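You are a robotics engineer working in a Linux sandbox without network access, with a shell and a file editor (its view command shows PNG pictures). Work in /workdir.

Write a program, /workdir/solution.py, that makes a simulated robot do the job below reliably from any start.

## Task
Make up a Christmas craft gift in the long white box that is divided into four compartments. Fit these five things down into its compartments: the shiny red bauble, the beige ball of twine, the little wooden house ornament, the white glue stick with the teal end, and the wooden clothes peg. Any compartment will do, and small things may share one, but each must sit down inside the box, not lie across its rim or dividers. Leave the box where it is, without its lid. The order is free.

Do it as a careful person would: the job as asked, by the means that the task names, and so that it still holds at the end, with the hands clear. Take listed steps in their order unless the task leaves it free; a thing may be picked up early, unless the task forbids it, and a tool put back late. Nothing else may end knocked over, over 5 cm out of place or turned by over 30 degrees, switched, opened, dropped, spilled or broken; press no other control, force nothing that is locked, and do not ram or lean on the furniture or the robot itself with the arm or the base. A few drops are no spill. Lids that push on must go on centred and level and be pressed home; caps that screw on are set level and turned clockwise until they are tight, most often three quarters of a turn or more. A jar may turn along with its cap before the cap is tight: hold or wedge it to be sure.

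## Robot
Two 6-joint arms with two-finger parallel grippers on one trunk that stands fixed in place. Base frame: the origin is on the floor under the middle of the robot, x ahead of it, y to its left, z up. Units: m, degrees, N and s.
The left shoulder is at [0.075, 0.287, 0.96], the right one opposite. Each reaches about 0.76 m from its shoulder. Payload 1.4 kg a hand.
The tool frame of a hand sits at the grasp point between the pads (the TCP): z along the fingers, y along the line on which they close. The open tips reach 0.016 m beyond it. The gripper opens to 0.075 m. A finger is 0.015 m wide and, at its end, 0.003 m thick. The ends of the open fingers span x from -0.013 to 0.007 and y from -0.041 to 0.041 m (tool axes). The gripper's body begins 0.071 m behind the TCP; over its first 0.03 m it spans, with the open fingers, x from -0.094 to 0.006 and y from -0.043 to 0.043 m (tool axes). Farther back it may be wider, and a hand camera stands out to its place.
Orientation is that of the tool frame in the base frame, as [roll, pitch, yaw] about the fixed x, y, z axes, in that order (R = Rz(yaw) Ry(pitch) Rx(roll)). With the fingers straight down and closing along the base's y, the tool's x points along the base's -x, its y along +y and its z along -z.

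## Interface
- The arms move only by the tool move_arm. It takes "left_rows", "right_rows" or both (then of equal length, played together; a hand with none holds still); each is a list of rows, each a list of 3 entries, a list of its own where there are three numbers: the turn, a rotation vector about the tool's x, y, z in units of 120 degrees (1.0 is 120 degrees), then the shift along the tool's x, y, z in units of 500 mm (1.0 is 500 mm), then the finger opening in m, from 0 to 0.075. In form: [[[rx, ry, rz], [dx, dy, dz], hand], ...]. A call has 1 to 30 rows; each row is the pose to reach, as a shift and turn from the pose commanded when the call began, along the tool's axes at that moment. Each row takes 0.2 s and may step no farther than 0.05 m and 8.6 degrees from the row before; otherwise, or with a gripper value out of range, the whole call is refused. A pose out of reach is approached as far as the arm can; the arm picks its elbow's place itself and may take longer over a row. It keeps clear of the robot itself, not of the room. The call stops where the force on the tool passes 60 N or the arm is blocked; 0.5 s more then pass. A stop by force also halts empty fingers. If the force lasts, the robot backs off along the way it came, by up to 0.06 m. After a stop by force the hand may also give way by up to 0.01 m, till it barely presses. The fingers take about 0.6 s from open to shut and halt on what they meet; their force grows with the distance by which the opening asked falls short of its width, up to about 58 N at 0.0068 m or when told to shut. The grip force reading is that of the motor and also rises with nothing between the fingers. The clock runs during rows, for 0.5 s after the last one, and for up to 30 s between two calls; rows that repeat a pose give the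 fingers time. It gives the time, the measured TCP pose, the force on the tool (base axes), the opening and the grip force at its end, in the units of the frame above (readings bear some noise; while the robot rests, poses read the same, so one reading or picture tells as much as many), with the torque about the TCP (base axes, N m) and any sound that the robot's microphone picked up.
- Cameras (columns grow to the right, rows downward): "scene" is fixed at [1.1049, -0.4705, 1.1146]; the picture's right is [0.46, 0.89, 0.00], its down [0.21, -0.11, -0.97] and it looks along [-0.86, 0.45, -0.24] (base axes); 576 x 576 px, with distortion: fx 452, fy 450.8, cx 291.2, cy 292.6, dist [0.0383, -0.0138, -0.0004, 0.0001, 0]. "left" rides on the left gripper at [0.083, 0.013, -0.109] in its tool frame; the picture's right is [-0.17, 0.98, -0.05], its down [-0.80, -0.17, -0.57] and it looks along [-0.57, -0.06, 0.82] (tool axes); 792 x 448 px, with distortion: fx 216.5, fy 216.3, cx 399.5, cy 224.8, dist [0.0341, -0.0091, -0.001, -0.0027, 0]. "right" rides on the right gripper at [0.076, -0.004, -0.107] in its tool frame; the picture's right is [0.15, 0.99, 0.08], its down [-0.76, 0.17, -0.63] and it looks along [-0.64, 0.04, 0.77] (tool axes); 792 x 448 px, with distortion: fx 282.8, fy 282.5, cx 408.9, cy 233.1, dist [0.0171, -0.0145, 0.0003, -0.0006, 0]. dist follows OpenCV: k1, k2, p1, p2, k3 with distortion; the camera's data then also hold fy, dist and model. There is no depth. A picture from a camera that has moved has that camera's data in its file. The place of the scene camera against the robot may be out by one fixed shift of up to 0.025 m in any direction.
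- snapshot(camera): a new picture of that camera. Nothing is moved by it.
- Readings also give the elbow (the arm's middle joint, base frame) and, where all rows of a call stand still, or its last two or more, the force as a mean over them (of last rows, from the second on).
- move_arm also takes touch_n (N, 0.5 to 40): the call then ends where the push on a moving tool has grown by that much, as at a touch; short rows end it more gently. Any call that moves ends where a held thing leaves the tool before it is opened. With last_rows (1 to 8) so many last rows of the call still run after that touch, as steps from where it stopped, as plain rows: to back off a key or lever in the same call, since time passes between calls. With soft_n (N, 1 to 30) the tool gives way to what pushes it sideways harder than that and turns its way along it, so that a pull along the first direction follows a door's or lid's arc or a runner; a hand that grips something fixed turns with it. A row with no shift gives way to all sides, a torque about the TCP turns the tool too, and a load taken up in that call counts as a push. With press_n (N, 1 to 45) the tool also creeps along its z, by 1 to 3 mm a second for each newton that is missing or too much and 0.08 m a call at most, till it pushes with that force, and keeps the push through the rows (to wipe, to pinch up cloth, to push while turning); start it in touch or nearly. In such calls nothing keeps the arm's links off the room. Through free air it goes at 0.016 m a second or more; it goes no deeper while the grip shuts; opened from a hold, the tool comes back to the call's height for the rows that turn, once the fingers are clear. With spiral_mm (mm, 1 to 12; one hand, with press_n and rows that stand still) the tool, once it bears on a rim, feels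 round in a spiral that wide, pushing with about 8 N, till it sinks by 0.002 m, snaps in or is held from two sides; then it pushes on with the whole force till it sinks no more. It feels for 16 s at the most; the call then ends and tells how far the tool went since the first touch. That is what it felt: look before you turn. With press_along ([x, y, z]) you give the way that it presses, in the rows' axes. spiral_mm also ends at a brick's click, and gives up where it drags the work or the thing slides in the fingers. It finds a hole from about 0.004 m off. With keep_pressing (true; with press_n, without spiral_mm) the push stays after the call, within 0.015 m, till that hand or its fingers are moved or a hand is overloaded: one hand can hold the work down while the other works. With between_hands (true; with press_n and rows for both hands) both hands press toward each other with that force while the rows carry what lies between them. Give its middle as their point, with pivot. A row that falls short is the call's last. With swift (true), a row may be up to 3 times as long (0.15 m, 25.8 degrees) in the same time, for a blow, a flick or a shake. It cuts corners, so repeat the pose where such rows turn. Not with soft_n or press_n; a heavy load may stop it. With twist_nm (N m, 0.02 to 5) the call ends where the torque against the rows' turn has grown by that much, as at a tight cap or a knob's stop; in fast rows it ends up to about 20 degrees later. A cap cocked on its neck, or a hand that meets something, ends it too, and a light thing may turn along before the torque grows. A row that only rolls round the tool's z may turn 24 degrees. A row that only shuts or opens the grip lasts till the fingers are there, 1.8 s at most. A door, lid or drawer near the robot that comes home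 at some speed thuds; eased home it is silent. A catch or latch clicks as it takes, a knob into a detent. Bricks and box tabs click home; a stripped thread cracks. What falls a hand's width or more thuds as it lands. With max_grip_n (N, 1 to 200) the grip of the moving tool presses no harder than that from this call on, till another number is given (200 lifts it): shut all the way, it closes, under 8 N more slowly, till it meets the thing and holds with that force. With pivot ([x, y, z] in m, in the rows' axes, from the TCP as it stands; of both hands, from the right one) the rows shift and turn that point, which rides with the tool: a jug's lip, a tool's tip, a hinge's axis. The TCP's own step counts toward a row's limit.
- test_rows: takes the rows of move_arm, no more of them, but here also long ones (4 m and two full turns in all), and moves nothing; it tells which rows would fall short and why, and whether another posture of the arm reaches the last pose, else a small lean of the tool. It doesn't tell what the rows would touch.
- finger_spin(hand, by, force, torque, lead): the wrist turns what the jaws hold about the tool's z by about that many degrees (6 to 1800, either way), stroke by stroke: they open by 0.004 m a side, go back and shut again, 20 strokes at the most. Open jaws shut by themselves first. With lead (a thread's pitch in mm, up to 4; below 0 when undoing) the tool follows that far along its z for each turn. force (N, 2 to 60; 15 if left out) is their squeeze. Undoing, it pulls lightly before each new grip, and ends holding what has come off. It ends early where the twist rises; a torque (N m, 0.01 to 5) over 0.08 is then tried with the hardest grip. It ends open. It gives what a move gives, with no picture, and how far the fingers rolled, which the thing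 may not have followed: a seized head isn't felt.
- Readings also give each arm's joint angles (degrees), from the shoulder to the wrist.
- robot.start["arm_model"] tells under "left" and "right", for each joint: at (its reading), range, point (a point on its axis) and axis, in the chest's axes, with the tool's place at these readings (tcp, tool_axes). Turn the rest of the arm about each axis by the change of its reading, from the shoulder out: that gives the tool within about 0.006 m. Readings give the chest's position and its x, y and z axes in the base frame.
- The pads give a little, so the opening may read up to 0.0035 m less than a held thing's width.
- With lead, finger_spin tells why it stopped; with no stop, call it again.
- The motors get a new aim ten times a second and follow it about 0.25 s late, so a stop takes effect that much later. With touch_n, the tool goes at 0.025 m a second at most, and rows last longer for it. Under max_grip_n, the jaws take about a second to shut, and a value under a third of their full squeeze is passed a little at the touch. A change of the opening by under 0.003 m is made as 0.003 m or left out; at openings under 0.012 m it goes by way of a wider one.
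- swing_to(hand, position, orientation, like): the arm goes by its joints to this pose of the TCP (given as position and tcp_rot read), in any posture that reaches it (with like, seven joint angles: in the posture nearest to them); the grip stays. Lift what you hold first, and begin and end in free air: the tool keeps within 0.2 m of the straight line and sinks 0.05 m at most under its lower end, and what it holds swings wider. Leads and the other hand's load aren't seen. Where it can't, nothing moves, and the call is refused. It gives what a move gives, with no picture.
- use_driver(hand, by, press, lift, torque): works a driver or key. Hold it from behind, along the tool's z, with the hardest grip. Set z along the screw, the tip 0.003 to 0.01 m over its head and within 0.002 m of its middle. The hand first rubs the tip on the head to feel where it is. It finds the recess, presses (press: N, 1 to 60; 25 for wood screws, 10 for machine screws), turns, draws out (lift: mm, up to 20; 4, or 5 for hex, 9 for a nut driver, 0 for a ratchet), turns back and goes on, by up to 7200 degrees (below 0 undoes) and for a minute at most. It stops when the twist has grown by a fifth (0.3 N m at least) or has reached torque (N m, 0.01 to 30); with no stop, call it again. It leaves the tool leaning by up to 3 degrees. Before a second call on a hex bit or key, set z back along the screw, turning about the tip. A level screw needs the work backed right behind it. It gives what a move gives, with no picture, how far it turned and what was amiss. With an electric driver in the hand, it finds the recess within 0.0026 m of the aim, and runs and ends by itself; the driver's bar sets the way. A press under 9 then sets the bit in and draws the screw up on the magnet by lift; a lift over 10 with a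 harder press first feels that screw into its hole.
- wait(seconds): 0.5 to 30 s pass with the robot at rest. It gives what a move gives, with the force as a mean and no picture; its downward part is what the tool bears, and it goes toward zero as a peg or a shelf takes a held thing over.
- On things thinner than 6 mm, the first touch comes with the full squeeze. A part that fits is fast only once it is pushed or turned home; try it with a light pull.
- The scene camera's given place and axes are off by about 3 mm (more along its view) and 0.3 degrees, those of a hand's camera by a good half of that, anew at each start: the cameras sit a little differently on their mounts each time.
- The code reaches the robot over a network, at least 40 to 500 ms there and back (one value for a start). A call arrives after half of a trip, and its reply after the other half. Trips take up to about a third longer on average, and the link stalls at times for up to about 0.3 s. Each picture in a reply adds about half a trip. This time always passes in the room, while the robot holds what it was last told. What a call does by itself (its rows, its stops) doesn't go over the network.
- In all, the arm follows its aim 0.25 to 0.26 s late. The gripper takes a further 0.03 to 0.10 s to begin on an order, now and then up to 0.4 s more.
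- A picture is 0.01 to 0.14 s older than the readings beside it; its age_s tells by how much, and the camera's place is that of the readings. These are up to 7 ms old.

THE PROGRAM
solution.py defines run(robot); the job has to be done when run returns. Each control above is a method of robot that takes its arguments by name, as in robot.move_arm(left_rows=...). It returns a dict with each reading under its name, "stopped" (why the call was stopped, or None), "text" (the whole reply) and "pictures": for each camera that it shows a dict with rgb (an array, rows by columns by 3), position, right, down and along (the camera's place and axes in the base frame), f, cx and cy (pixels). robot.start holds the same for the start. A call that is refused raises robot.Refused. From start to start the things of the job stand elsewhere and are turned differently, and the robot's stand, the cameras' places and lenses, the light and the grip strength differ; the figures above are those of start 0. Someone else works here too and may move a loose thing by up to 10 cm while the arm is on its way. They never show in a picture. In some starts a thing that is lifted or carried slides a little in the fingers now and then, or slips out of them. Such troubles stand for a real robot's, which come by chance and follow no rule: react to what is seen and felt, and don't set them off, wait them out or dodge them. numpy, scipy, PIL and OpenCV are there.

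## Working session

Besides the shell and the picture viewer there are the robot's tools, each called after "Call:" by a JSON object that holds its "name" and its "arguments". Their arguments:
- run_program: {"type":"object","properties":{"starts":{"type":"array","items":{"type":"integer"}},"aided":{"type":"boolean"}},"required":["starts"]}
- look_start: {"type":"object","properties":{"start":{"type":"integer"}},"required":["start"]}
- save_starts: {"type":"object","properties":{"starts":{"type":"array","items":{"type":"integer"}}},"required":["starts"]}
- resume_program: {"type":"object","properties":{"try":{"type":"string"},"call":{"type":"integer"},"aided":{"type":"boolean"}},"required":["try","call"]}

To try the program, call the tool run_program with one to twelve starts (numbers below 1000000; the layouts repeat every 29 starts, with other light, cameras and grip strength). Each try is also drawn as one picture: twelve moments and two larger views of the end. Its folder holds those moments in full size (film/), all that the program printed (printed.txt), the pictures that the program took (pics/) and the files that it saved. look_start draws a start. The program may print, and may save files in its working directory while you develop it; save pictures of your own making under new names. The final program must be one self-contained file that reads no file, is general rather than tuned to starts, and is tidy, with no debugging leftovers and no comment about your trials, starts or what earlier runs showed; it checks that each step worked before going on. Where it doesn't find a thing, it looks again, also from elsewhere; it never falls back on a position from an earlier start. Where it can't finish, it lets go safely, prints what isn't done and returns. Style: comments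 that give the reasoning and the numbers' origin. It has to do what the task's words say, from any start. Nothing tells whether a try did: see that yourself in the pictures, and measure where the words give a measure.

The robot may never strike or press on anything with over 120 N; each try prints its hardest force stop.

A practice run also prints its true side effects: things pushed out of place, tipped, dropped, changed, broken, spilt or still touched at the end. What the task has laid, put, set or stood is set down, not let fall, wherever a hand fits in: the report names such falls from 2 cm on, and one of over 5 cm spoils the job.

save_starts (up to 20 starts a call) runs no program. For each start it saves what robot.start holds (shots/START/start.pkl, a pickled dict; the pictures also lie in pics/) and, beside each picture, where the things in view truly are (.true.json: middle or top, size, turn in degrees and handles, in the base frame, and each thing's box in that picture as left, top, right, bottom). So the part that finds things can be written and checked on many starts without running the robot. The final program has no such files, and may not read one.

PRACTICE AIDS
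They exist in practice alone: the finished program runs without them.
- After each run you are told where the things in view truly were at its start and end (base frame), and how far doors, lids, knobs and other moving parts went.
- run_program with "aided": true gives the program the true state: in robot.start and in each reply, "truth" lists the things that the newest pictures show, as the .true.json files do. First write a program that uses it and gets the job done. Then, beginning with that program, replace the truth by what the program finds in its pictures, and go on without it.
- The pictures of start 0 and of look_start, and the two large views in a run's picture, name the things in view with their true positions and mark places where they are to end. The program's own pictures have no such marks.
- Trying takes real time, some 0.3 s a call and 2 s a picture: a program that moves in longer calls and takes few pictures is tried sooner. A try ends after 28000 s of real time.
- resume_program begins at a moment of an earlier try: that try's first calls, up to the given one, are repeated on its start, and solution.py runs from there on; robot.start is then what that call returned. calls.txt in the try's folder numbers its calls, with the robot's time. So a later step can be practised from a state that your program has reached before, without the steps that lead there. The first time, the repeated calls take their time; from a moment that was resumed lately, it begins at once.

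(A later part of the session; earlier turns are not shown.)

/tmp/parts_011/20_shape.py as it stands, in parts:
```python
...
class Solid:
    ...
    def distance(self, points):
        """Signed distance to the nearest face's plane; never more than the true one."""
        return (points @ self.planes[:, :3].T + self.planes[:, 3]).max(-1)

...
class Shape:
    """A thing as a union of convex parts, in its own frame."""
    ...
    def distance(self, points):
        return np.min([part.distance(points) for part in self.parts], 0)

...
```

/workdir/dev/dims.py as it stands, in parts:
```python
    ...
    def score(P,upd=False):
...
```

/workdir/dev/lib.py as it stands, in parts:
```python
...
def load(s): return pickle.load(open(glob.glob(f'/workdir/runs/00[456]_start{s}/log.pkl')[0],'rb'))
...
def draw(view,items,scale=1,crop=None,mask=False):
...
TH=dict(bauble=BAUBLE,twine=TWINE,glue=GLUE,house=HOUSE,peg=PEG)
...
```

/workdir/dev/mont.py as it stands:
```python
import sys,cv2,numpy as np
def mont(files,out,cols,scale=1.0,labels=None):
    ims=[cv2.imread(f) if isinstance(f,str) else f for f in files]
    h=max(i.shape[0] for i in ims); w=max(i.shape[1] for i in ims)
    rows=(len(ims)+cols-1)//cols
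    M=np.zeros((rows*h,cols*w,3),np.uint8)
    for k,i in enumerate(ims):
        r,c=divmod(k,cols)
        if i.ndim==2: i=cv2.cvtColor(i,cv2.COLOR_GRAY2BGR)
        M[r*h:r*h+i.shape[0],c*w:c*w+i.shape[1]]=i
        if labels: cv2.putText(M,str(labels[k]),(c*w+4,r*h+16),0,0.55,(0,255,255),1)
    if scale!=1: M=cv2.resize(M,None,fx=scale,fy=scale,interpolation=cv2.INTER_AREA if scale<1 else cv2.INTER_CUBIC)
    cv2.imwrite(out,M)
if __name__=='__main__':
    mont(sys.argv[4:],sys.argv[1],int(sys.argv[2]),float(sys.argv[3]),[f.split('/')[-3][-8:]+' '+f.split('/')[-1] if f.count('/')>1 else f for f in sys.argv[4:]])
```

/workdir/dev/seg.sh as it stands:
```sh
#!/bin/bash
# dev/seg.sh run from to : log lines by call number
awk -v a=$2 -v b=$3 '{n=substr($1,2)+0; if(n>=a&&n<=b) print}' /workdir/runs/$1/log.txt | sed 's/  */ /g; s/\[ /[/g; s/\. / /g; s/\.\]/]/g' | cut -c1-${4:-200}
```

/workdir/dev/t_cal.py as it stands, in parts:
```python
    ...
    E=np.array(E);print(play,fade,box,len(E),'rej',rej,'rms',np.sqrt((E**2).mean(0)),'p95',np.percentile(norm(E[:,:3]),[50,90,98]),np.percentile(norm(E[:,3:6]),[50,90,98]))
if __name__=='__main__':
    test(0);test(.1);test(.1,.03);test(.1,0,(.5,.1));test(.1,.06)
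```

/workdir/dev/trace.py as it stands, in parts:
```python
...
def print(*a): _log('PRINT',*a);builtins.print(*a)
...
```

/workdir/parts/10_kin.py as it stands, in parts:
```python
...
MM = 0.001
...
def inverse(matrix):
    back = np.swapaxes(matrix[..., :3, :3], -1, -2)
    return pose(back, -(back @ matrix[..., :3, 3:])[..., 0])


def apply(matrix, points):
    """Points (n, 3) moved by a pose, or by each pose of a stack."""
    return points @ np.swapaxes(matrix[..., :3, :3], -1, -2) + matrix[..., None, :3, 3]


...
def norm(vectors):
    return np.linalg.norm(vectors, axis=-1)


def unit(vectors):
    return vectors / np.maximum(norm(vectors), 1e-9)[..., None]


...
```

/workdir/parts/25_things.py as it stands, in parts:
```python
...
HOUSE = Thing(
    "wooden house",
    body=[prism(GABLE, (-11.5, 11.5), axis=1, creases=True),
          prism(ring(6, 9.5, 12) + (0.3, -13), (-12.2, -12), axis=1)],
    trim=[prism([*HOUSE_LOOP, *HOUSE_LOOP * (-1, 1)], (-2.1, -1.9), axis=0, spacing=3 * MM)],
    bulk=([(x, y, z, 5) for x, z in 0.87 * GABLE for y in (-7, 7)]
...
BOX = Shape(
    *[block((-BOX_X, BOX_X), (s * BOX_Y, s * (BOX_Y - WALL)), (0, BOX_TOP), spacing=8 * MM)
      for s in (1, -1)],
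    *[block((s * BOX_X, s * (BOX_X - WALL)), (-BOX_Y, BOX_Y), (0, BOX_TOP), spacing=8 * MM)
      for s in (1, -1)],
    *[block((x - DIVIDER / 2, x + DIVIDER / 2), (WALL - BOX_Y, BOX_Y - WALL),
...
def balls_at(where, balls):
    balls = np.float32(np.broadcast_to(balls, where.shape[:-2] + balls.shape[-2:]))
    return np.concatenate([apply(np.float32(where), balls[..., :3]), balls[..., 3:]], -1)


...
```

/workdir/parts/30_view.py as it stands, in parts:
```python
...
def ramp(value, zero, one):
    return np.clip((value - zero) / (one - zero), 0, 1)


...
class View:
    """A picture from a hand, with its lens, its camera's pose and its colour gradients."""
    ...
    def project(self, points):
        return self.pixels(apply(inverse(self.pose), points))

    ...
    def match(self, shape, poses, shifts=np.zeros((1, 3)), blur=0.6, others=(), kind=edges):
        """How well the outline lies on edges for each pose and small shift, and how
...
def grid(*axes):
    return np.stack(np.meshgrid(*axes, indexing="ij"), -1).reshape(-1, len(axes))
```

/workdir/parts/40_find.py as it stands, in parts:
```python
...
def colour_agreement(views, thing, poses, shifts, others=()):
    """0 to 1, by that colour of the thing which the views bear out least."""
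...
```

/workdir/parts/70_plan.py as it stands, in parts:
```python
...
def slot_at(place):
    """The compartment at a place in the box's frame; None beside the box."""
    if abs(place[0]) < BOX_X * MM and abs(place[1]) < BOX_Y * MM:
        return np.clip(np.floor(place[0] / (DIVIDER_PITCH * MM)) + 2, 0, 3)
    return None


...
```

```bash
cd /workdir && grep -n -E "ODD|PRINT" runs/014_start8/log.txt | cut -c1-220; grep "box in pic" runs/014_start8/log.txt | awk '{print $1,$7,$8,$11,$12,$13,$14,$15}' | tr '\n' ';' | cut -c1-1500; echo; dev/seg.sh 014_start12 153 185 150
```

```text
161:[92 175s] ODD {'stopped': 'stopped in row 3 (right hand): the held thing left the tool; the commanded pose is now the measured one', 'stopped in row 3 (right hand)': 'the held thing left the tool; the commanded pose 
162:[92 175s] PRINT The glue stick: the right arm stopped: stopped in row 3 (right hand): the held thing left the tool; the commanded pose is now the measured one.
165:[95 183s] ODD {'heard': 'thud'}
263:[151 281s] PRINT The ball of twine: it is not where it was.
454:[268 420s] PRINT All five things sit in the box's compartments.
[6 True 0.45 [498.8 43.2 774.3] -14.4 ;[6 True 0.50 [499.6 43.2 773.8] -14.2 ;[13 True 0.49 [509.8 51.2 774.3] -13.2 ;[13 True 0.54 [508.2 49.8 774.8] -13.5 ;[13 True 0.47 [508.1 49.9 774.6] -13.4 ;[16 True 0.49 [507.2 50. 776.1] -13.4 ;[23 True 0.41 [506.7 50. 778. ] -13.4;[33 True 0.50 [510.6 53.7 778. ] -12.7;[37 True 0.18 [511.6 54.4 778.1] -12.5 ;[57 True 0.46 [513.4 54.7 778.4] -12.3 ;[60 True 0.50 [509.2 52. 778.8] -13.0 ;[66 None 0.47 [509.2 52. 778.8] -13.0 ;[79 True 0.52 [506.6 51.7 778.5] -13.1 ;[96 True 0.47 [505.2 50.2 778.4] -13.4 ;[99 True 0.46 [500.3 47. 778.3] -14.3 ;[107 None 0.41 [500.3 47. 778.3] -14.3 ;[124 True 0.58 [499.5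 48.1 778.3] -13.8 ;[140 True 0.44 [495.5 49.3 778.3] -13.8 ;[142 True 0.43 [495.5 49.6 778.4] -13.8 ;[144 True 0.49 [494.9 48.4 778.6] -14.0 ;[146 True 0.51 [494.7 48.4 778.5] -13.9 ;[151 True 0.48 [494.4 48.3 778. ] -13.9;[154 True 0.45 [494.5 48.3 778.2] -13.9 ;[156 True 0.51 [494.3 48.2 778. ] -13.9;[160 True 0.49 [494.3 48. 777.7] -13.9 ;[177 True 0.52 [506.3 53.5 777.7] -13.0 ;[180 True 0.50 [506.4 53.2 777.7] -13.2 ;[193 True 0.50 [514.5 49.5 777.7] -13.3 ;[196 True 0.48 [515.4 49.8 777.7] -13.4 ;[212 True 0.47 [513.8 44.5 777.8] -13.9 ;[214 True 0.45 [514.9 42.3 777.6] -13.1 ;[220 True 0.50 [522.4 45.3 777.6] -12.9 ;[223 True 0.47 [523.2 46. 777.6] -12.8 ;[244 True 0.46 [518.1 48.9 777.7] -14.3 ;[249 True 0.53 [509.2 43.6 777.7] -15.1 ;[251 True 0.47 [509.8 43.4 777.7] -15.1 ;[267 True 0.45 [515.5 47.7 777.7] -13.6 ;

[153 296s] pic 153 right tilt 37 cant 0 lean 37
[153 296s] box in pic 153 None 0.00 seen 0.00 [555.3 -135 768.8] 3.0
[153 296s] find ball of twine [153] (0.02,) -> 0.52 [-69.4 283.3 30.8] rpy[0 -0 -1] 0s
[153 296s] find ball of twine [149, 153] (0.02,) -> 0.58 [-70.4 281.3 31.6] rpy[0 -0 4] 0s
[153 296s] revise 0s R3 risk 0.8 pick tilt 37 cant -0 lean 37 sk[-0 -0] grasp [-4.3 0 4.9] place tilt 37 cant -0 lean 37 spot [100.8 -2.4 37.1] rpy[0 
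[154 297s] mv r at [-71.3 276.1 89.2] err [0.7 1.1 -1.7] F [11.8, 11.5, -0.6] gap 75.1 trim [0.5 0.1 1.4] j3 36
[154 297s] lower (0.022,) miss [-0.6 -1.1 1.7]
[155 298s] mv r at [-71.2 276.3 91 ] err [0.8 1.2 0.1] F [6.5, 7.0, 0.0] gap 75.1 trim [0.2 -0.3 2.4] j3 36
[156 299s] mv r at [-72.5 274.4 91 ] err [-0.4 -0.6 -0 ] F [5.9, 4.9, 0.0] gap 75.1 trim [-0.1 -0.8 2.4] j3 37
[157 300s] mv r at [-73.2 274.1 81.7] err [-0.8 -0.5 0.4] F [-1.6, -1.6, 0.6] gap 75.1 trim [0.1 -0.6 2.4] j3 39
[158 301s] mv r at [-72.5 274.6 72.1] err [-0.2 -0.1 0.5] F [6.0, 6.2, 0.5] gap 75.1 trim [0.4 -0.4 2.1] j3 42
[159 301s] mv r at [-71.2 275.1 64.8] err [1 0.4 2.8] F [3.8, 2.5, 1.6] gap 75.1 trim [0.5 -0.3 1.8] j3 43
[160 302s] mv r at [-72.6 274.2 51.3] err [-0.4 -0.6 -0.9] F [0.4, 0.5, 0.5] gap 75.1 trim [0.1 -0.5 0.1] j3 45
[161 303s] mv r at [-73 273.9 41 ] err [-0.9 -1 -1.6] F [-3.4, -2.7, 1.2] gap 75.1 trim [0.2 -0.2 0.7] j3 46
[162 304s] mv r at [-71.5 275.1 34.8] err [0.5 0 1.9] F [0.5, 1.3, 1.7] gap 75.1 trim [0.6 0.2 1.7] j3 47
[163 305s] mv r at [-72.3 274.7 32.4] err [-0.3 -0.4 -0.5] F [0.6, 0.5, 2.4] gap 75.1 trim [0.4 0.2 0.5] j3 47
[163 305s] lower () miss [0.3 0.4 0.5]
[164 306s] grip 0.0 gap 60.9 30.3 at [-72.6 274.2 29.7]
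[165 306s] pic 165 right tilt 37 cant 0 lean 37
[165 306s] in hand pic 165 0.85 seen 0.66 moved [2.8 -2.4 -6.8] [-0.6 1.1 0.6]
[166 310s] mv r at [-73.3 273 135.8] err [-0.6 -1.2 -6.7] F [-2.2, -1.8, -1.9] gap 60.9 trim [0.5 0.3 0.9] j3 26
[167 312s] mv r at [99 0.5 140.4] err [-1.8 0.5 -2.6] F [6.5, 1.7, -1.0] gap 60.9 trim [0.5 0.3 0.9] j3 26
[168 314s] mv r at [98.1 -0.7 119.2] err [-1.8 -0.9 -5.3] F [-6.5, -1.0, 0.1] gap 60.9 trim [0.5 0.3 0.9] j3 22
[169 314s] mv r at [96.8 -2.5 99.4] err [-3.9 -2.5 -9.1] F [9.2, 3.3, -2.7] gap 60.9 trim [1.2 0.7 4 ] j3 29
[169 314s] lower (0.022,) miss [3.9 2.6 9.1]
[170 315s] mv r at [99.8 0 109 ] err [-0.9 0.1 0.4] F [6.8, 2.6, -0.7] gap 60.9 trim [2.8 1.8 8 ] j3 33
[171 315s] pic 171 right tilt 39 cant -1 lean 39
[171 315s] in hand pic 171 0.95 seen 0.62 moved [-2.7 1.7 1.8] [0.6 0.5 -1.8]
[171 315s] box in pic 171 True 0.44 seen 0.26 [555.2 -134.5 768.7] 3.1
[171 315s] revise 1s R3 risk 0.7 pick tilt 38 cant 1 lean 38 sk[3 -30] grasp [-4.2 -0.7 -0.1] place tilt 37 cant 2 lean 37 spot [100.7 -2.8 37.6] rpy[
[172 318s] mv r at [97.5 1.3 108.6] err [0.1 3.3 -0.3] F [6.9, 3.0, -0.7] gap 60.9 trim [3.1 1.7 8 ] j3 28
[172 318s] lower (0.022,) miss [0.1 -3.3 0.3]
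[173 318s] mv r at [95.1 -1.6 101.6] err [-2.4 0.4 -7.3] F [11.1, 3.5, -0.5] gap 60.9 trim [3.2 0.4 8 ] j3 31
[174 319s] mv r at [97.7 -1.3 105.9] err [0.3 0.7 -3 ] F [2.8, 1.6, 0.2] gap 60.9 trim [4.2 0.3 8 ] j3 27
[175 320s] mv r at [96.7 -1.4 89.7] err [-0.9 -0 -6 ] F [-13.2, -4.1, -1.0] gap 60.9 trim [4.1 -0 8 ] j3 30
[176 321s] mv r at [97.4 -1.3 90 ] err [-0.3 0.1 4.4] F [-2.6, 0.1, 0.0] gap 60.9 trim [4.5 -0 8 ] j3 29
[177 322s] mv r at [97.4 -1.2 90 ] err [-0.2 0.3 14.5] F [9.1, 2.4, 3.1] gap 60.9 trim [4.7 -0 5.3] j3 32
[178 323s] mv r at [97.2 -1.4 88.9] err [-0.4 0.2 13.4] F [4.0, 1.7, 4.9] gap 60.9 trim [4.7 -0.2 -3.5] j3 34
[179 324s] mv r at [99.9 -0.9 87.9] err [2.3 0.7 12.4] F [9.2, 3.7, 5.3] gap 60.9 trim [4.9 -0.2 -8 ] j3 36
[180 324s] mv r at [97.3 -1.5 85.1] err [-2.6 -0.6 -2.8] F [2.7, 1.4, -0.4] gap 60.9 trim [4.1 -0 8 ] j3 30
[180 324s] lower () miss [0 -0.2 -50.5]
[181 326s] mv r at [98.2 -1.5 144.9] err [0.9 -0 2 ] F [10.6, 3.2, 0.8] gap 60.9 trim [4.1 -0 8 ] j3 30
[182 327s] mv r at [99 -2 130.5] err [1.2 -0.3 3.6] F [6.5, 2.5, 1.4] gap 60.9 trim [4.1 -0 8 ] j3 29
[183 328s] mv r at [96.6 -2.7 107.1] err [-0.9 -0.7 -1.9] F [-4.0, -1.5, 1.9] gap 60.9 trim [3.6 0.1 5.8] j3 31
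[183 328s] lower (0.022,) miss [0.9 0.7 1.9]
[184 328s] pic 184 right tilt 37 cant 2 lean 37
[184 328s] in hand pic 184 0.89 seen 0.62 moved [-0.2 0.3 0.3] [-0.4 -1 -1 ]
[184 328s] box in pic 184 True 0.51 seen 0.27 [559.3 -136 768.7] 3.6
[184 328s] revise 0s R3 risk 0.8 pick tilt 37 cant 1 lean 37 sk[3 -30] grasp [-4.5 -0.4 0.2] place tilt 36 cant 2 lean 36 spot [100.7 -2.8 37.6] rpy[-
[185 329s] mv r at [96.4 -1.4 106.2] err [-0.6 0.8 -2.9] F [4.1, 0.8, 1.0] gap 60.9 trim [3.9 0.4 6.9] j3 30
[185 329s] lower (0.022,) miss [0.6 -0.7 3 ]
```

```bash
cd /workdir && dev/seg.sh 014_start12 186 208 110 | awk '{print $1,$3,$6,$7,$8,$9,$10,$11,$12,$16}'; dev/seg.sh 014_start8 66 97 200 | grep -v "pic.*tilt" | cut -c1-175;  python dev/mont.py /tmp/m.png 2 0.7 runs/014_start12/h184.jpg runs/014_start12/b184.jpg runs/014_start8/h079.jpg runs/014_start8/f096.jpg
```

```text
[186 mv [97.1 -1.5 97.8] err [0.6 0 1.8] 0.1]
[187 mv [97.8 -1.2 90.9] err [1.2 0.5 5.1] 3.6]
[188 mv [98 -1 91] err [1.3 0.7 15.3] 1.8]
[189 mv [98.2 -1.7 90.4] err [1.5 0 14.7] 5.7]
[190 mv [98.4 -0.8 89.7] err [1.7 0.9 14 2.7,
[191 mv [98.5 -1.3 97.2] err [0.1 -0.5 7.5] -0.4]
[191 lower [-1.8 -0.7 -62.3]     
[192 mv [99 -2 138.9] err [0.5 -0.7 -4.1] -1.9]
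[193 mv [98.5 -2.2 119 ] err [0.5 -0.1 [-6.4,
[194 mv [97.5 -1.7 112.9] err [0.5 0.5 3.8] -2.2]
[195 mv [97.1 -2.7 112.3] err [0 -0.5 3.2] -1.5]
[196 mv [99.4 -2.1 114 ] err [2.4 0 -0.6,
[197 mv [98.9 -2.5 112.9] err [-0.5 -0.4 -1 0.0,
[197 lower [-2 0.3 -3.8]     
[198 mv [97.2 -2.5 107.8] err [0.2 -0.3 -1.3] 0.0]
[199 pic tilt 38 cant 3 lean 38  
[199 in 199 0.96 seen 0.62 moved [0.2 0.1 -0.3]
[199 box 199 True 0.46 seen 0.27 [560.2 -136.5 
[199 revise risk 0.9 pick tilt 38 cant 1 -30]
[200 mv [97.6 -2.9 110.1] err [0.2 -0.6 1.2] -2.4]
[200 lower [-0.3 0.6 -1.2]     
[201 mv [99.7 -2.6 103.3] err [2.1 0.2 3.9] -0.4]
[202 mv [97.8 -3.4 91.1] err [0.3 -0.7 2.5] -0.4]
[203 mv [99 -2.7 91.2] err [1.4 -0.1 13.4] 0.9]
[204 mv [99.1 -2.8 90.3] err [1.5 -0.2 12.5] 4.3]
[205 mv [99.4 -2.5 89.9] err [1.9 0.2 12.1] 6.6]
[206 mv [99.2 -2.9 90.7] err [-0.2 -0.5 0.8] -1.1]
[206 lower [-2.1 0.8 -56.1]     
[207 mv [100.1 -2.5 144.9] err [0.9 0.4 2.2] -1.5]
[207 PRINT of twine: it did not go down 
[208 mv [-74 278 143.4] err [-0 -2.6 1.4] -3.3]
[66 131s] box in pic 66 None 0.47 seen 0.15 [509.2 52 778.8] -13.0
[66 131s] find glue stick [66] (0.02,) -> 1.17 [106 -270.6 11.6] rpy[-0 0 9] 0s
[66 131s] find glue stick [60, 66] (0.02,) -> 1.20 [105.7 -270.7 11.5] rpy[-0 0 9] 0s
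[67 132s] mv r at [100.5 -269.9 53.4] err [0.2 -0.6 -0.6] F [-5.4, 0.4, -0.4] gap 45.0 trim [0.2 0.3 0.4] j3 68
[67 132s] lower (0.022,) miss [-0 0.6 0.6]
[68 133s] mv r at [101.3 -269.5 46.6] err [0.8 0.7 1.9] F [-0.9, 0.2, 1.5] gap 45.0 trim [0.2 0.5 0.8] j3 69
[69 134s] mv r at [100.4 -270.1 35.5] err [-0.2 0.4 -0.4] F [-4.0, 0.1, 2.6] gap 45.0 trim [-0.2 0.3 -0.4] j3 70
[70 134s] mv r at [99.7 -270.5 26.1] err [-0.9 0.4 -1 ] F [1.8, 0.4, 1.2] gap 45.0 trim [-0.1 0.2 -0.2] j3 72
[71 135s] mv r at [100.4 -270.4 18.1] err [-0.2 0.7 -0.3] F [3.9, 1.6, 1.2] gap 45.0 trim [0.2 -0.1 0.5] j3 73
[71 135s] lower () miss [0.1 -0.8 0.3]
[72 138s] grip 0.0 gap 24.1 15.9 at [100.5 -270.9 17.5]
[73 138s] in hand pic 73 1.12 seen 0.62 moved [-0.8 -0 -1.6] [0.2 0.9 0.3]
[74 141s] mv r at [100.3 -271 129.7] err [-0.2 -0.2 -3.5] F [13.0, 2.9, 1.9] gap 24.1 trim [0.2 -0.4 0.6] j3 56
[75 145s] mv r at [-28.9 -11.1 126.2] err [0.8 -2.3 -7.9] F [-6.2, -4.4, -2.1] gap 24.1 trim [0.2 -0.4 0.6] j3 29
[76 148s] mv r at [-28.3 -9.9 111.3] err [0.9 0.1 -2 ] F [11.6, 9.1, 0.7] gap 24.1 trim [0.2 -0.4 0.6] j3 34
[77 151s] mv r at [-29.7 -10.1 99.1] err [-0.1 -1.3 -1.4] F [-0.4, -0.5, -1.5] gap 24.1 trim [-0.1 -0.3 1.8] j3 39
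[77 151s] lower (0.022,) miss [0.4 1.3 1.4]
[78 152s] mv r at [-29.9 -8.9 105.6] err [-0.3 -0.1 5.2] F [3.7, 1.8, -0.1] gap 24.1 trim [0 0.2 2.7] j3 37
[79 152s] in hand pic 79 1.22 seen 0.64 moved [0.1 0 0.8] [0.6 -0.1 -0.4]
[79 152s] box in pic 79 True 0.52 seen 0.78 [506.6 51.7 778.5] -13.1
[80 153s] mv r at [-28.9 -10.4 103.5] err [0.7 -1.5 3.2] F [2.6, 1.4, -0.2] gap 24.1 trim [0.1 0.2 2.7] j3 36
[81 154s] mv r at [-30.5 -10.6 93.4] err [-0.9 -1.7 -6.9] F [-3.8, -3.5, -1.1] gap 24.1 trim [-0 0.9 0.8] j3 38
[81 154s] lower (0.022,) miss [1.4 1.5 7.1]
[82 155s] mv r at [-29 -8 99.1] err [0.7 0.9 -1.2] F [10.8, 7.4, 1.4] gap 24.1 trim [0.5 1.5 5.1] j3 35
[83 158s] mv r at [-30.4 -9.3 83.5] err [-1.3 -1.1 -5.6] F [-7.7, -6.0, -2.1] gap 24.1 trim [0.2 1.2 5.1] j3 37
[84 159s] mv r at [-29.4 -8.1 79.1] err [-0.3 0.2 -0 ] F [-5.2, -4.9, -2.6] gap 24.1 trim [0.9 1.5 8 ] j3 38
[85 160s] mv r at [-29.4 -8.5 72.3] err [-0.2 -0.2 3.2] F [11.7, 9.5, 0.8] gap 24.1 trim [1 1.5 8 ] j3 42
[86 160s] mv r at [-28.3 -7.4 64.7] err [1 1.1 5.6] F [12.5, 10.1, 0.8] gap 24.1 trim [1.1 1.5 6.1] j3 45
[87 162s] mv r at [-28.9 -7.4 62.7] err [0.4 1.1 3.6] F [2.8, 1.7, 0.1] gap 24.1 trim [0.5 1.2 2.8] j3 46
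[88 164s] mv r at [-30.6 -9.3 48.4] err [-1.1 -0.7 -0.7] F [-2.0, -1.8, -1.7] gap 24.1 trim [0.2 0.8 0.6] j3 49
[89 166s] mv r at [-29.6 -8.9 36.7] err [0 -0.1 -2.5] F [4.0, 3.1, -0.1] gap 24.1 trim [0.7 1 1.1] j3 50
[90 167s] mv r at [-31.4 -10.5 22.3] err [-1.8 -1.6 -6.8] F [-5.6, -6.0, 0.0] gap 24.1 trim [0.8 1 2.6] j3 53
[90 167s] lower () miss [2.3 1.2 6.9]
[91 173s] grip 32.1 gap 27.0 0.1 at [-30.9 -10.2 23.3]
[92 175s] ODD {'stopped': 'stopped in row 3 (right hand): the held thing left the tool; the commanded pose is now the measured one', 'stopped in row 3 (right hand)': 'the held
[92 175s] PRINT The glue stick: the right arm stopped: stopped in row 3 (right hand): the held thing left the tool; the commanded pose is now the measured one.
[93 176s] mv r at [-35.5 -10.3 70.7] err [0.2 0.6 2.1] F [-0.1, -0.5, -2.7] gap 23.8 trim [1.7 1.5 6.7] j3 45
[94 178s] mv r at [-35.3 -10.1 135.8] err [0.2 0.1 2 ] F [-5.6, -3.7, -2.5] gap 23.8 trim [1.7 1.5 6.7] j3 30
[95 183s] ODD {'heard': 'thud'}
[95 183s] mv r at [-16.7 -50.5 151.9] err [-1 3.5 3.2] F [7.8, 5.0, 1.2] gap 74.9 trim [1.7 1.5 6.7] j3 43
[96 183s] box in pic 96 True 0.47 seen 0.78 [505.2 50.2 778.4] -13.4
[96 183s] find glue stick [96] (0.042, 0.75) -> 1.11 [-33.7 -4.9 19.1] rpy[0 -0 97] 0s
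[97 197s] mv r at [-124.8 -572.1 247.4] err [0.3 2.9 5.8] F [6.1, -2.5, 2.3] gap 74.9 trim [1.7 1.5 6.7] j3 87
```

View /tmp/m.png

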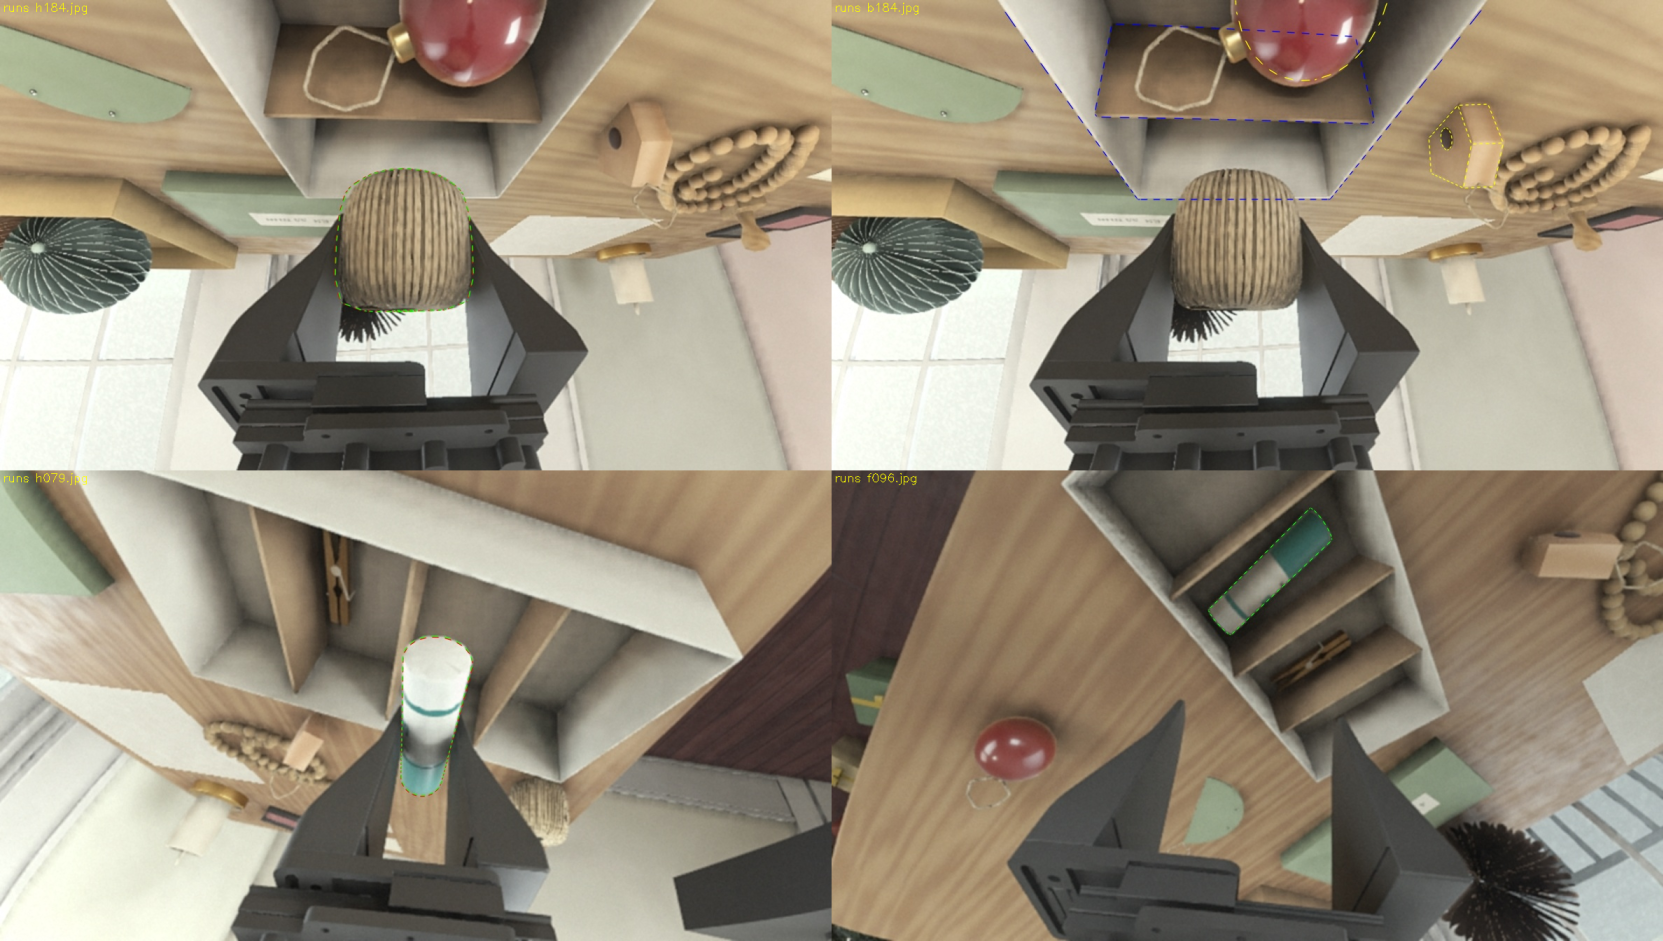

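```bash
cd /workdir && dev/seg.sh 014_start9 38 47 170 | grep -v "pic.*tilt" | cut -c1-150; grep -E "PLAN|revise" runs/014_start25/log.txt | tail -3 | sed 's/  */ /g' | cut -c1-200; cat /tmp/a.log /tmp/b.log | tr '\n' ' '
```

```text
[38 112s] box in pic 38 True 0.46 seen 0.26 [505.6 -52.9 762.4] 83.4
[38 112s] find clothes peg [38] (0.02,) -> 1.11 [-36.4 147.9 4 ] rpy[0 0 66] 0s
[38 112s] find clothes peg [31, 38] (0.02,) -> 0.58 [-36.4 147.9 4 ] rpy[0 0 66] 1s
[39 114s] mv r at [-41.2 145.1 35.2] err [-2.9 1.2 -2.8] F [-1.9, -1.2, -0.6] gap 33.1 trim [0.7 0.6 0.6] j3 107
[39 114s] lower (0.022,) miss [1.6 2.8 3 ]
[40 115s] mv r at [-35.8 142.3 41.8] err [2.4 -1.6 3.8] F [-0.6, -0.2, -0.9] gap 33.1 trim [1.3 1.7 2.4] j3 105
[41 116s] mv r at [-37.5 144.5 40.8] err [0.8 0.7 2.8] F [4.6, 3.2, -1.6] gap 33.1 trim [0.6 0.9 2.4] j3 106
[42 117s] mv r at [-37 145.3 35.9] err [0.7 1 2.9] F [-0.8, -0.7, 1.2] gap 33.1 trim [0.8 0.5 2.4] j3 107
[43 118s] mv r at [-35.4 143.7 26.3] err [2.6 -0.3 1.2] F [2.5, 1.6, 1.1] gap 33.1 trim [1.2 0.2 0.7] j3 107
[44 118s] mv r at [-36.2 144.7 20.4] err [2.1 0.8 3.1] F [3.8, 3.0, 2.5] gap 33.1 trim [0.9 -0.8 -0 ] j3 108
[45 119s] mv r at [-37 143.9 19.9] err [1.2 0 2.6] F [1.7, 3.7, 5.5] gap 33.1 trim [1.2 -1.7 -1.9] j3 108
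[46 120s] mv r at [-37 144 19.7] err [1.2 0.1 2.4] F [1.4, 2.2, 6.1] gap 33.1 trim [1.1 -2.2 -3.5] j3 108
[47 121s] mv r at [-35.5 144.3 23.3] err [1.5 0.4 3.5] F [-1.7, -2.9, -1.4] gap 33.1 trim [0.8 0.5 2.4] j3 107
[47 121s] lower () miss [0.1 -2.7 -5.9]
[47 121s] PRINT The clothes peg: the fingers did not get down beside it.
[204 379s] revise 0s L0 risk 1.4 pick tilt 12 cant -0 lean 12 sk[0. 0.] grasp [-4.3 -4.6 5. ] place tilt 7 cant 6 lean 3 spot [-116.2 11.5 35.7] rpy[ 8. -6. 91.] room 2 3
[210 384s] revise 0s L0 risk 1.3 pick tilt 12 cant -0 lean 12 sk[0. 0.] grasp [-4.3 -4.6 5. ] place tilt 7 cant 6 lean 3 spot [-116.3 11.5 35.7] rpy[ 8. -6. 90.] room 2 4
[228 405s] revise 0s L0 risk 1.2 pick tilt 13 cant 2 lean 12 sk[0. 0.] grasp [-3.4 -3.8 4.6] place tilt 9 cant 8 lean 4 spot [-116.3 11.5 35.7] rpy[ 8. -6. 90.] room 2 4
014_start9 24 014_start14 28 012_start3 21 012_start4 23 012_start6 23 012_start7 21 
```

```bash
cd /workdir && cat /tmp/a.log /tmp/b.log | tr '\n' ' '; cat > dev/t_cand.py <<'E'
from lib import *
def data(names):
    for f in sorted(glob.glob('/workdir/dev/cand/*.pkl')):
        P,O=pickle.load(open(f,'rb'));V={}
        for nm,ids,box,tr,cs in O:
            if nm not in names: continue
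            for k in ids:
                if k not in V: V[k]=View(P[k][0]);V[k].pose,V[k].usable=P[k][1:];V[k].n=k
            yield os.path.basename(f)[:-4].replace('_start','/'),nm,[V[k] for k in ids],box,tr,cs
def report(names,score,show=None):
    R={};ims=[]
    for run,nm,vs,box,tr,cs in data(names):
        th=TH[nm];oth=[(BOX,box)];S=np.array([(1 if b<=0 else .85)*score(vs,th,w,oth) for b,w in cs]);d=np.array([norm((w-tr[nm])[:2,3]) for b,w in cs]);found=np.array([b>=0 for b,w in cs])
        lim=.035 if nm=='bauble' else .02
        t=S[d<lim].max(initial=0);tf=S[(d<lim)&found].max(initial=0);f=S[d>.035].max(initial=0);kind='S' if len(vs)>1 else 'B' if slot_at((inverse(box)@tr[nm])[:3,3]) is not None else 'C'
        R.setdefault((nm,kind),[]).append((t,tf,f))
        if show and show(t,tf,f):
            for w,col in (cs[np.argmax(S*(d<lim)+1e-6*~found)][1],(0,255,0)),(cs[np.argmax(S*(d>.035))][1],(0,0,255)):
                v=max(vs,key=lambda v:score([v],th,w,oth));im=draw(v,[(th.shape,w,col)],1,(v.project(w[None,:3,3])[0],80));cv2.putText(im,f'{run} {v.n}{kind} {t if col[1] else f:.2f}',(2,12),0,.4,(255,255,0));ims.append(im)
    for k,v in sorted(R.items()):
        v=np.array(v);print(k,len(v),'true',np.sort(v[:,0])[:6],'med %.2f'%np.median(v[:,0]),'found',np.sort(v[:,1])[:4],'false',np.sort(v[:,2])[::-1][:6])
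    if ims: mont(ims[:60],'/tmp/m.png',10)
if __name__=='__main__':
    report(sys.argv[1].split(','),likeness,lambda t,tf,f:tf<float(sys.argv[2]) or f>float(sys.argv[3]))
E
python dev/t_cand.py house,twine,peg,glue,bauble .55 .55
```

```text
014_start9 24 014_start14 28 012_start3 21 012_start4 23 012_start6 23 012_start7 21 012_start11 23 012_start15 23 012_start18 20 011_start1 21 011_start2 25 ('bauble', 'B') 15 true [0.19 0.2  0.21 0.22 0.28 0.63] med 0.68 found [0.19 0.2  0.21 0.22] false [1.01 1.   0.98 0.93 0.83 0.58]
('bauble', 'C') 25 true [0.06 0.13 0.19 0.77 0.77 0.81] med 0.91 found [0.06 0.13 0.19 0.77] false [0.93 0.86 0.71 0.27 0.27 0.22]
('bauble', 'S') 11 true [0.65 0.71 0.72 0.72 0.74 0.83] med 0.83 found [0.65 0.71 0.72 0.72] false [0.11 0.07 0.05 0.04 0.04 0.04]
('glue', 'B') 14 true [0.23 0.47 0.58 0.65 0.78 0.84] med 0.87 found [0.23 0.47 0.58 0.65] false [0.65 0.55 0.51 0.5  0.48 0.47]
('glue', 'C') 28 true [0.87 1.03 1.09 1.09 1.1  1.1 ] med 1.18 found [0.87 1.03 1.09 1.09] false [0.58 0.57 0.54 0.52 0.51 0.5 ]
('glue', 'S') 11 true [0.84 0.88 0.96 0.98 1.02 1.06] med 1.06 found [0.84 0.84 0.96 0.98] false [0.5  0.44 0.33 0.31 0.31 0.3 ]
('house', 'B') 8 true [0.9  0.99 1.02 1.09 1.1  1.14] med 1.10 found [0.9  0.99 1.01 1.09] false [0.92 0.86 0.8  0.77 0.73 0.72]
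('house', 'C') 30 true [0. 0. 0. 0. 0. 0.] med 1.04 found [0. 0. 0. 0.] false [1.11 1.04 0.88 0.87 0.82 0.81]
('house', 'S') 11 true [0.27 0.36 0.47 0.48 0.65 0.72] med 0.72 found [0.   0.   0.44 0.48] false [0.84 0.78 0.77 0.74 0.67 0.66]
('peg', 'B') 11 true [0.29 0.44 0.7  0.72 0.76 0.84] med 0.84 found [0.29 0.44 0.67 0.69] false [0.21 0.18 0.11 0.06 0.04 0.03]
('peg', 'C') 31 true [0.   0.   0.26 0.48 0.59 0.62] med 1.06 found [0.   0.   0.26 0.48] false [0.37 0.35 0.34 0.3  0.29 0.23]
('peg', 'S') 11 true [0.41 0.54 0.59 0.63 0.63 0.69] med 0.69 found [0.38 0.53 0.58 0.63] false [0.1  0.09 0.08 0.06 0.04 0.02]
('twine', 'B') 10 true [0.84 0.84 1.04 1.06 1.11 1.15] med 1.13 found [0.78 0.84 1.04 1.06] false [0.49 0.48 0.46 0.44 0.41 0.39]
('twine', 'C') 25 true [0.13 0.18 0.44 0.46 0.65 0.68] med 0.81 found [0.13 0.18 0.44 0.46] false [0.39 0.38 0.38 0.36 0.35 0.35]
('twine', 'S') 11 true [0.47 0.77 0.79 0.85 0.9  0.92] med 0.92 found [0.47 0.77 0.79 0.85] false [0.4  0.38 0.38 0.37 0.36 0.35]
```

View /tmp/m.png

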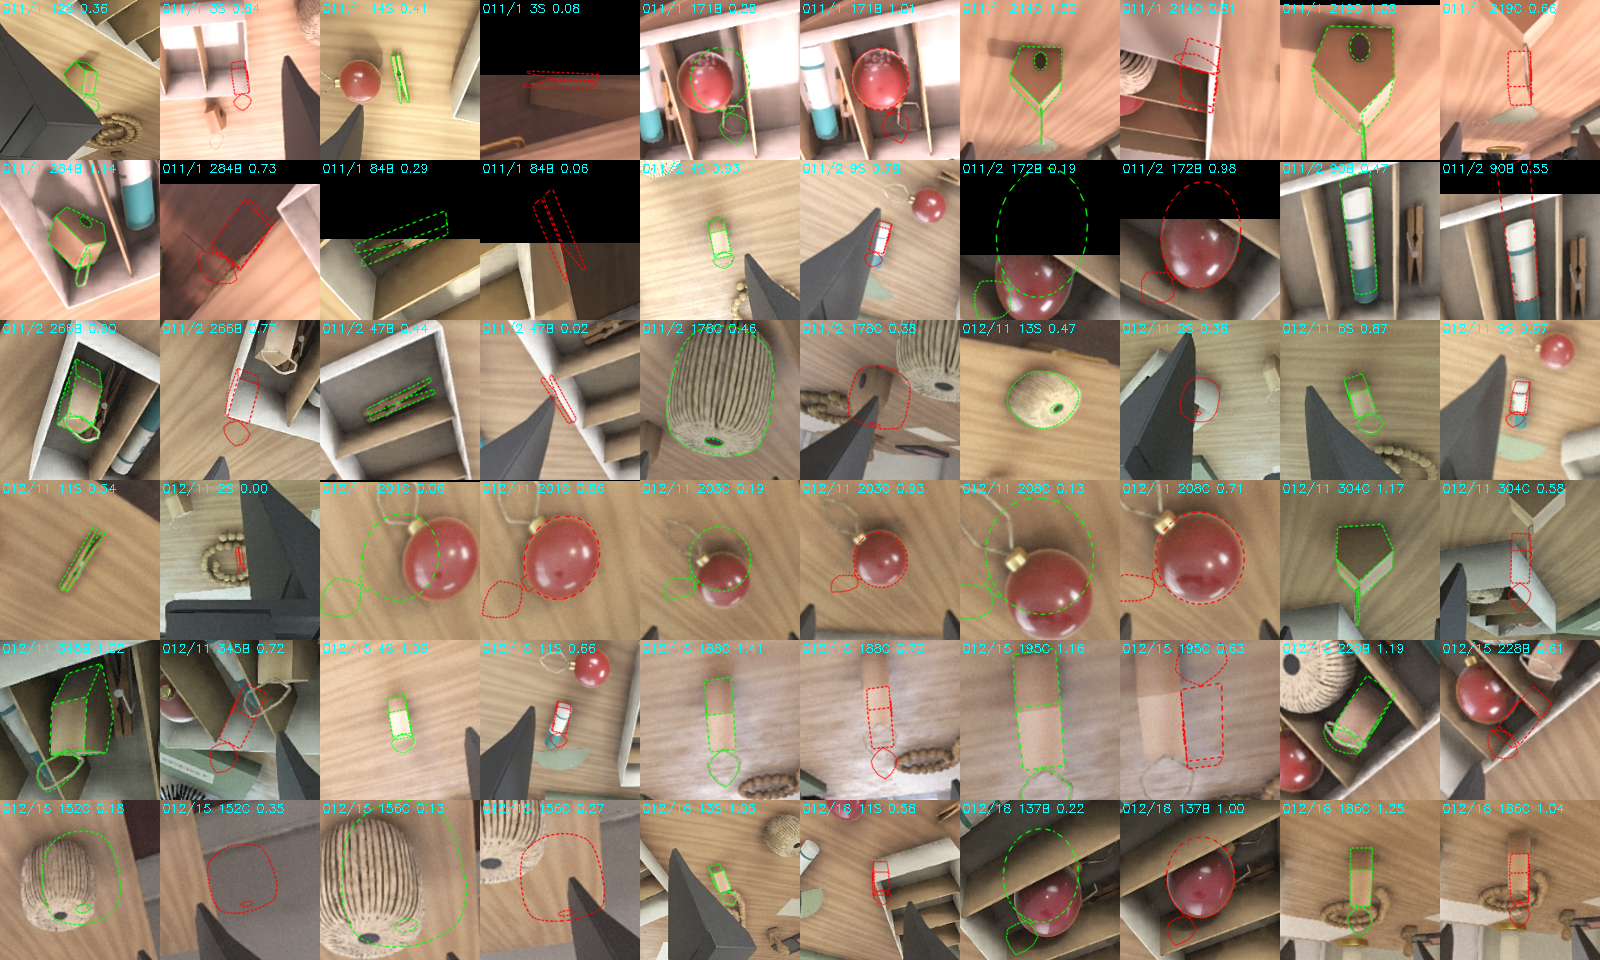

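```bash
cd /workdir/dev && (for r in 014_start{12,25,5,13,8,10} 011_start{3,4,5,6,7} 008_start{0,1,3}; do echo $r; done | xargs -P 1 -n 1 python mk_cand.py > /tmp/a.log 2>&1 &) ; cat > t_cand2.py <<'E'
from t_cand import *
LOOP=Shape(HOUSE.shape.parts[-1]);OUT=[]
sh=grid(*[np.arange(-2, 3) * MM] * 2, [0])
for run,nm,vs,box,tr,cs in data(['house']):
    oth=[(BOX,box)]+[(TH[k].body,tr[k]) for k in('glue','twine')]
    for b,w in cs:
        B=balls_at(w,HOUSE.balls[:-len(HOUSE.loop)]);pen=min((s.distance(apply(inverse(T),B[:,:3]))-B[:,3]).min() for s,T in oth)
        F=[]
        for v in vs:
            c=colour_agreement([v],HOUSE,w[None],sh,oth)[0];f,s=v.match(HOUSE.body,w[None],sh,.8,oth);l,ls=v.match(LOOP,w[None],sh,1.5,oth,View.threads)
            F.append([c,f[0],s[0],l[0],ls[0],np.full(25,norm((w-v.pose)[:3,3])),np.full(25,abs(unit((inverse(w)@v.pose)[:3,3])[0]))])
        OUT.append((run,vs[0].n,len(vs),b,norm((w-tr[nm])[:2,3]),pen,np.array(F)))
pickle.dump(OUT,open('/tmp/hf.pkl','wb'))
E
time python t_cand2.py; cat > t_cand3.py <<'E'
from lib import *
D=pickle.load(open('/tmp/hf.pkl','rb'))
def rep(name,fn,pen=-.006):
    G={}
    for run,n,k,b,d,p,F in D:
        c,f,s,l,ls,dist,sq=F.transpose(1,0,2);near=ramp(dist[:,0],.65,.45)
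        S=(near*(fn(f,s,l,ls,sq)*c).max(1)).sum()/(max((near*s.mean(1)).sum(),.3*k,.5)+.1*k)*(1 if b<=0 else .85)*(p>pen)
        G.setdefault((run,n,k>1),[]).append((S,d,b))
    for kind in True,False:
        v=np.array([(a[a[:,1]<.012,0].max(initial=0),a[(a[:,1]<.012)&(a[:,2]>=0),0].max(initial=0),a[a[:,1]>.035,0].max(initial=0)) for k,a in ((k,np.array(a)) for k,a in G.items()) if k[2]==kind and not(k[0] in('014/9','014/14') and 0<k[1]<229 and not kind and 0)])
        t=v[v[:,0]>.05]
        print(name,'SC'[not kind],len(t),'true',np.sort(t[:,0])[:6],'med %.2f'%np.median(t[:,0]),'false',np.sort(v[:,2])[::-1][:6])
if __name__=='__main__':
  T=[F[np.argmax(F[:,2].mean(1))] for run,n,k,b,d,p,F in D if b==-1]
  print(np.array(sorted([(x[6,0],x[5,0],x[3].max()/(x[4].mean()+.01)) for x in T if x[4].mean()>.5])).T)
  print(np.sort([p for run,n,k,b,d,p,F in D if b==-1])[:8]/MM)
  rep('old',lambda f,s,l,ls,sq:f/.36,-1);rep('pen',lambda f,s,l,ls,sq:f/.36)
  for a in .3,.5:
    for top in .12,.18: rep(f'loop{a} {top}',lambda f,s,l,ls,sq:f/.36*(a+(1-a)*ramp((l.max(1,keepdims=True)+.1*top)/(ls+.15),0.02,top)))
E
python t_cand3.py
```

```text
[[ 0.02  0.02  0.03  0.05  0.05  0.05  0.05  0.07  0.09  0.11  0.15  0.18  0.22  0.23  0.3   0.4   0.41  0.42  0.47  0.49  0.53  0.54  0.55  0.58  0.6   0.7   0.73  0.75  0.77  0.78  0.79  0.79
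   0.8   0.8   0.82  0.82  0.83  0.86  0.87  0.91  0.91]
 [ 0.19  0.27  0.26  0.21  0.27  0.27  0.2   0.19  0.4   0.26  0.24  0.26  0.34  0.43  0.24  0.25  0.25  0.27  0.48  0.22  0.22  0.42  0.46  0.38  0.4   0.47  0.26  0.18  0.5   0.26  0.19  0.6
   0.19  0.17  0.19  0.28  0.28  0.28  0.28  0.29  0.29]
 [ 0.34  0.29  0.2   0.15  0.2   0.12  0.24  0.24  0.08  0.13  0.12  0.13  0.15  0.07  0.1   0.18  0.22  0.23  0.12  0.21  0.23  0.11  0.02  0.23 -0.06  0.04  0.08  0.32  0.06 -0.03  0.2   0.08
   0.26  0.13  0.15 -0.02  0.27  0.17  0.19  0.23 -0.01]]
[-0.51  0.19  0.38  0.92  1.07  1.19  1.54  3.05]
old S 11 true [0.16 0.27 0.36 0.47 0.48 0.65] med 0.65 false [0.84 0.79 0.78 0.7  0.68 0.67]
old C 31 true [0.21 0.21 0.24 0.79 0.9  0.9 ] med 1.10 false [1.11 1.04 0.94 0.92 0.88 0.87]
pen S 11 true [0.16 0.27 0.36 0.47 0.48 0.65] med 0.65 false [0.84 0.46 0.45 0.41 0.38 0.38]
pen C 31 true [0.21 0.21 0.24 0.79 0.9  0.9 ] med 1.10 false [1.11 1.04 0.94 0.88 0.82 0.8 ]
loop0.3 0.12 S 11 true [0.15 0.18 0.25 0.36 0.44 0.5 ] med 0.50 false [0.36 0.29 0.22 0.22 0.19 0.19]
loop0.3 0.12 C 31 true [0.08 0.13 0.24 0.47 0.79 0.9 ] med 1.08 false [0.82 0.82 0.66 0.6  0.59 0.55]
loop0.3 0.18 S 11 true [0.15 0.16 0.21 0.34 0.39 0.46] med 0.46 false [0.33 0.24 0.2  0.2  0.19 0.18]
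loop0.3 0.18 C 31 true [0.08 0.11 0.24 0.43 0.74 0.77] med 0.96 false [0.67 0.66 0.6  0.57 0.52 0.5 ]
loop0.5 0.12 S 11 true [0.16 0.2  0.28 0.39 0.45 0.55] med 0.55 false [0.49 0.34 0.26 0.24 0.24 0.24]
loop0.5 0.12 C 31 true [0.12 0.14 0.24 0.63 0.79 0.9 ] med 1.08 false [0.89 0.82 0.7  0.67 0.61 0.61]
loop0.5 0.18 S 11 true [0.16 0.18 0.25 0.37 0.42 0.51] med 0.51 false [0.48 0.31 0.25 0.24 0.23 0.22]
loop0.5 0.18 C 31 true [0.12 0.13 0.24 0.63 0.79 0.81] med 1.01 false [0.77 0.71 0.65 0.6  0.6  0.57]
real	0m24.865s
user	0m24.302s
sys	0m0.342s
```

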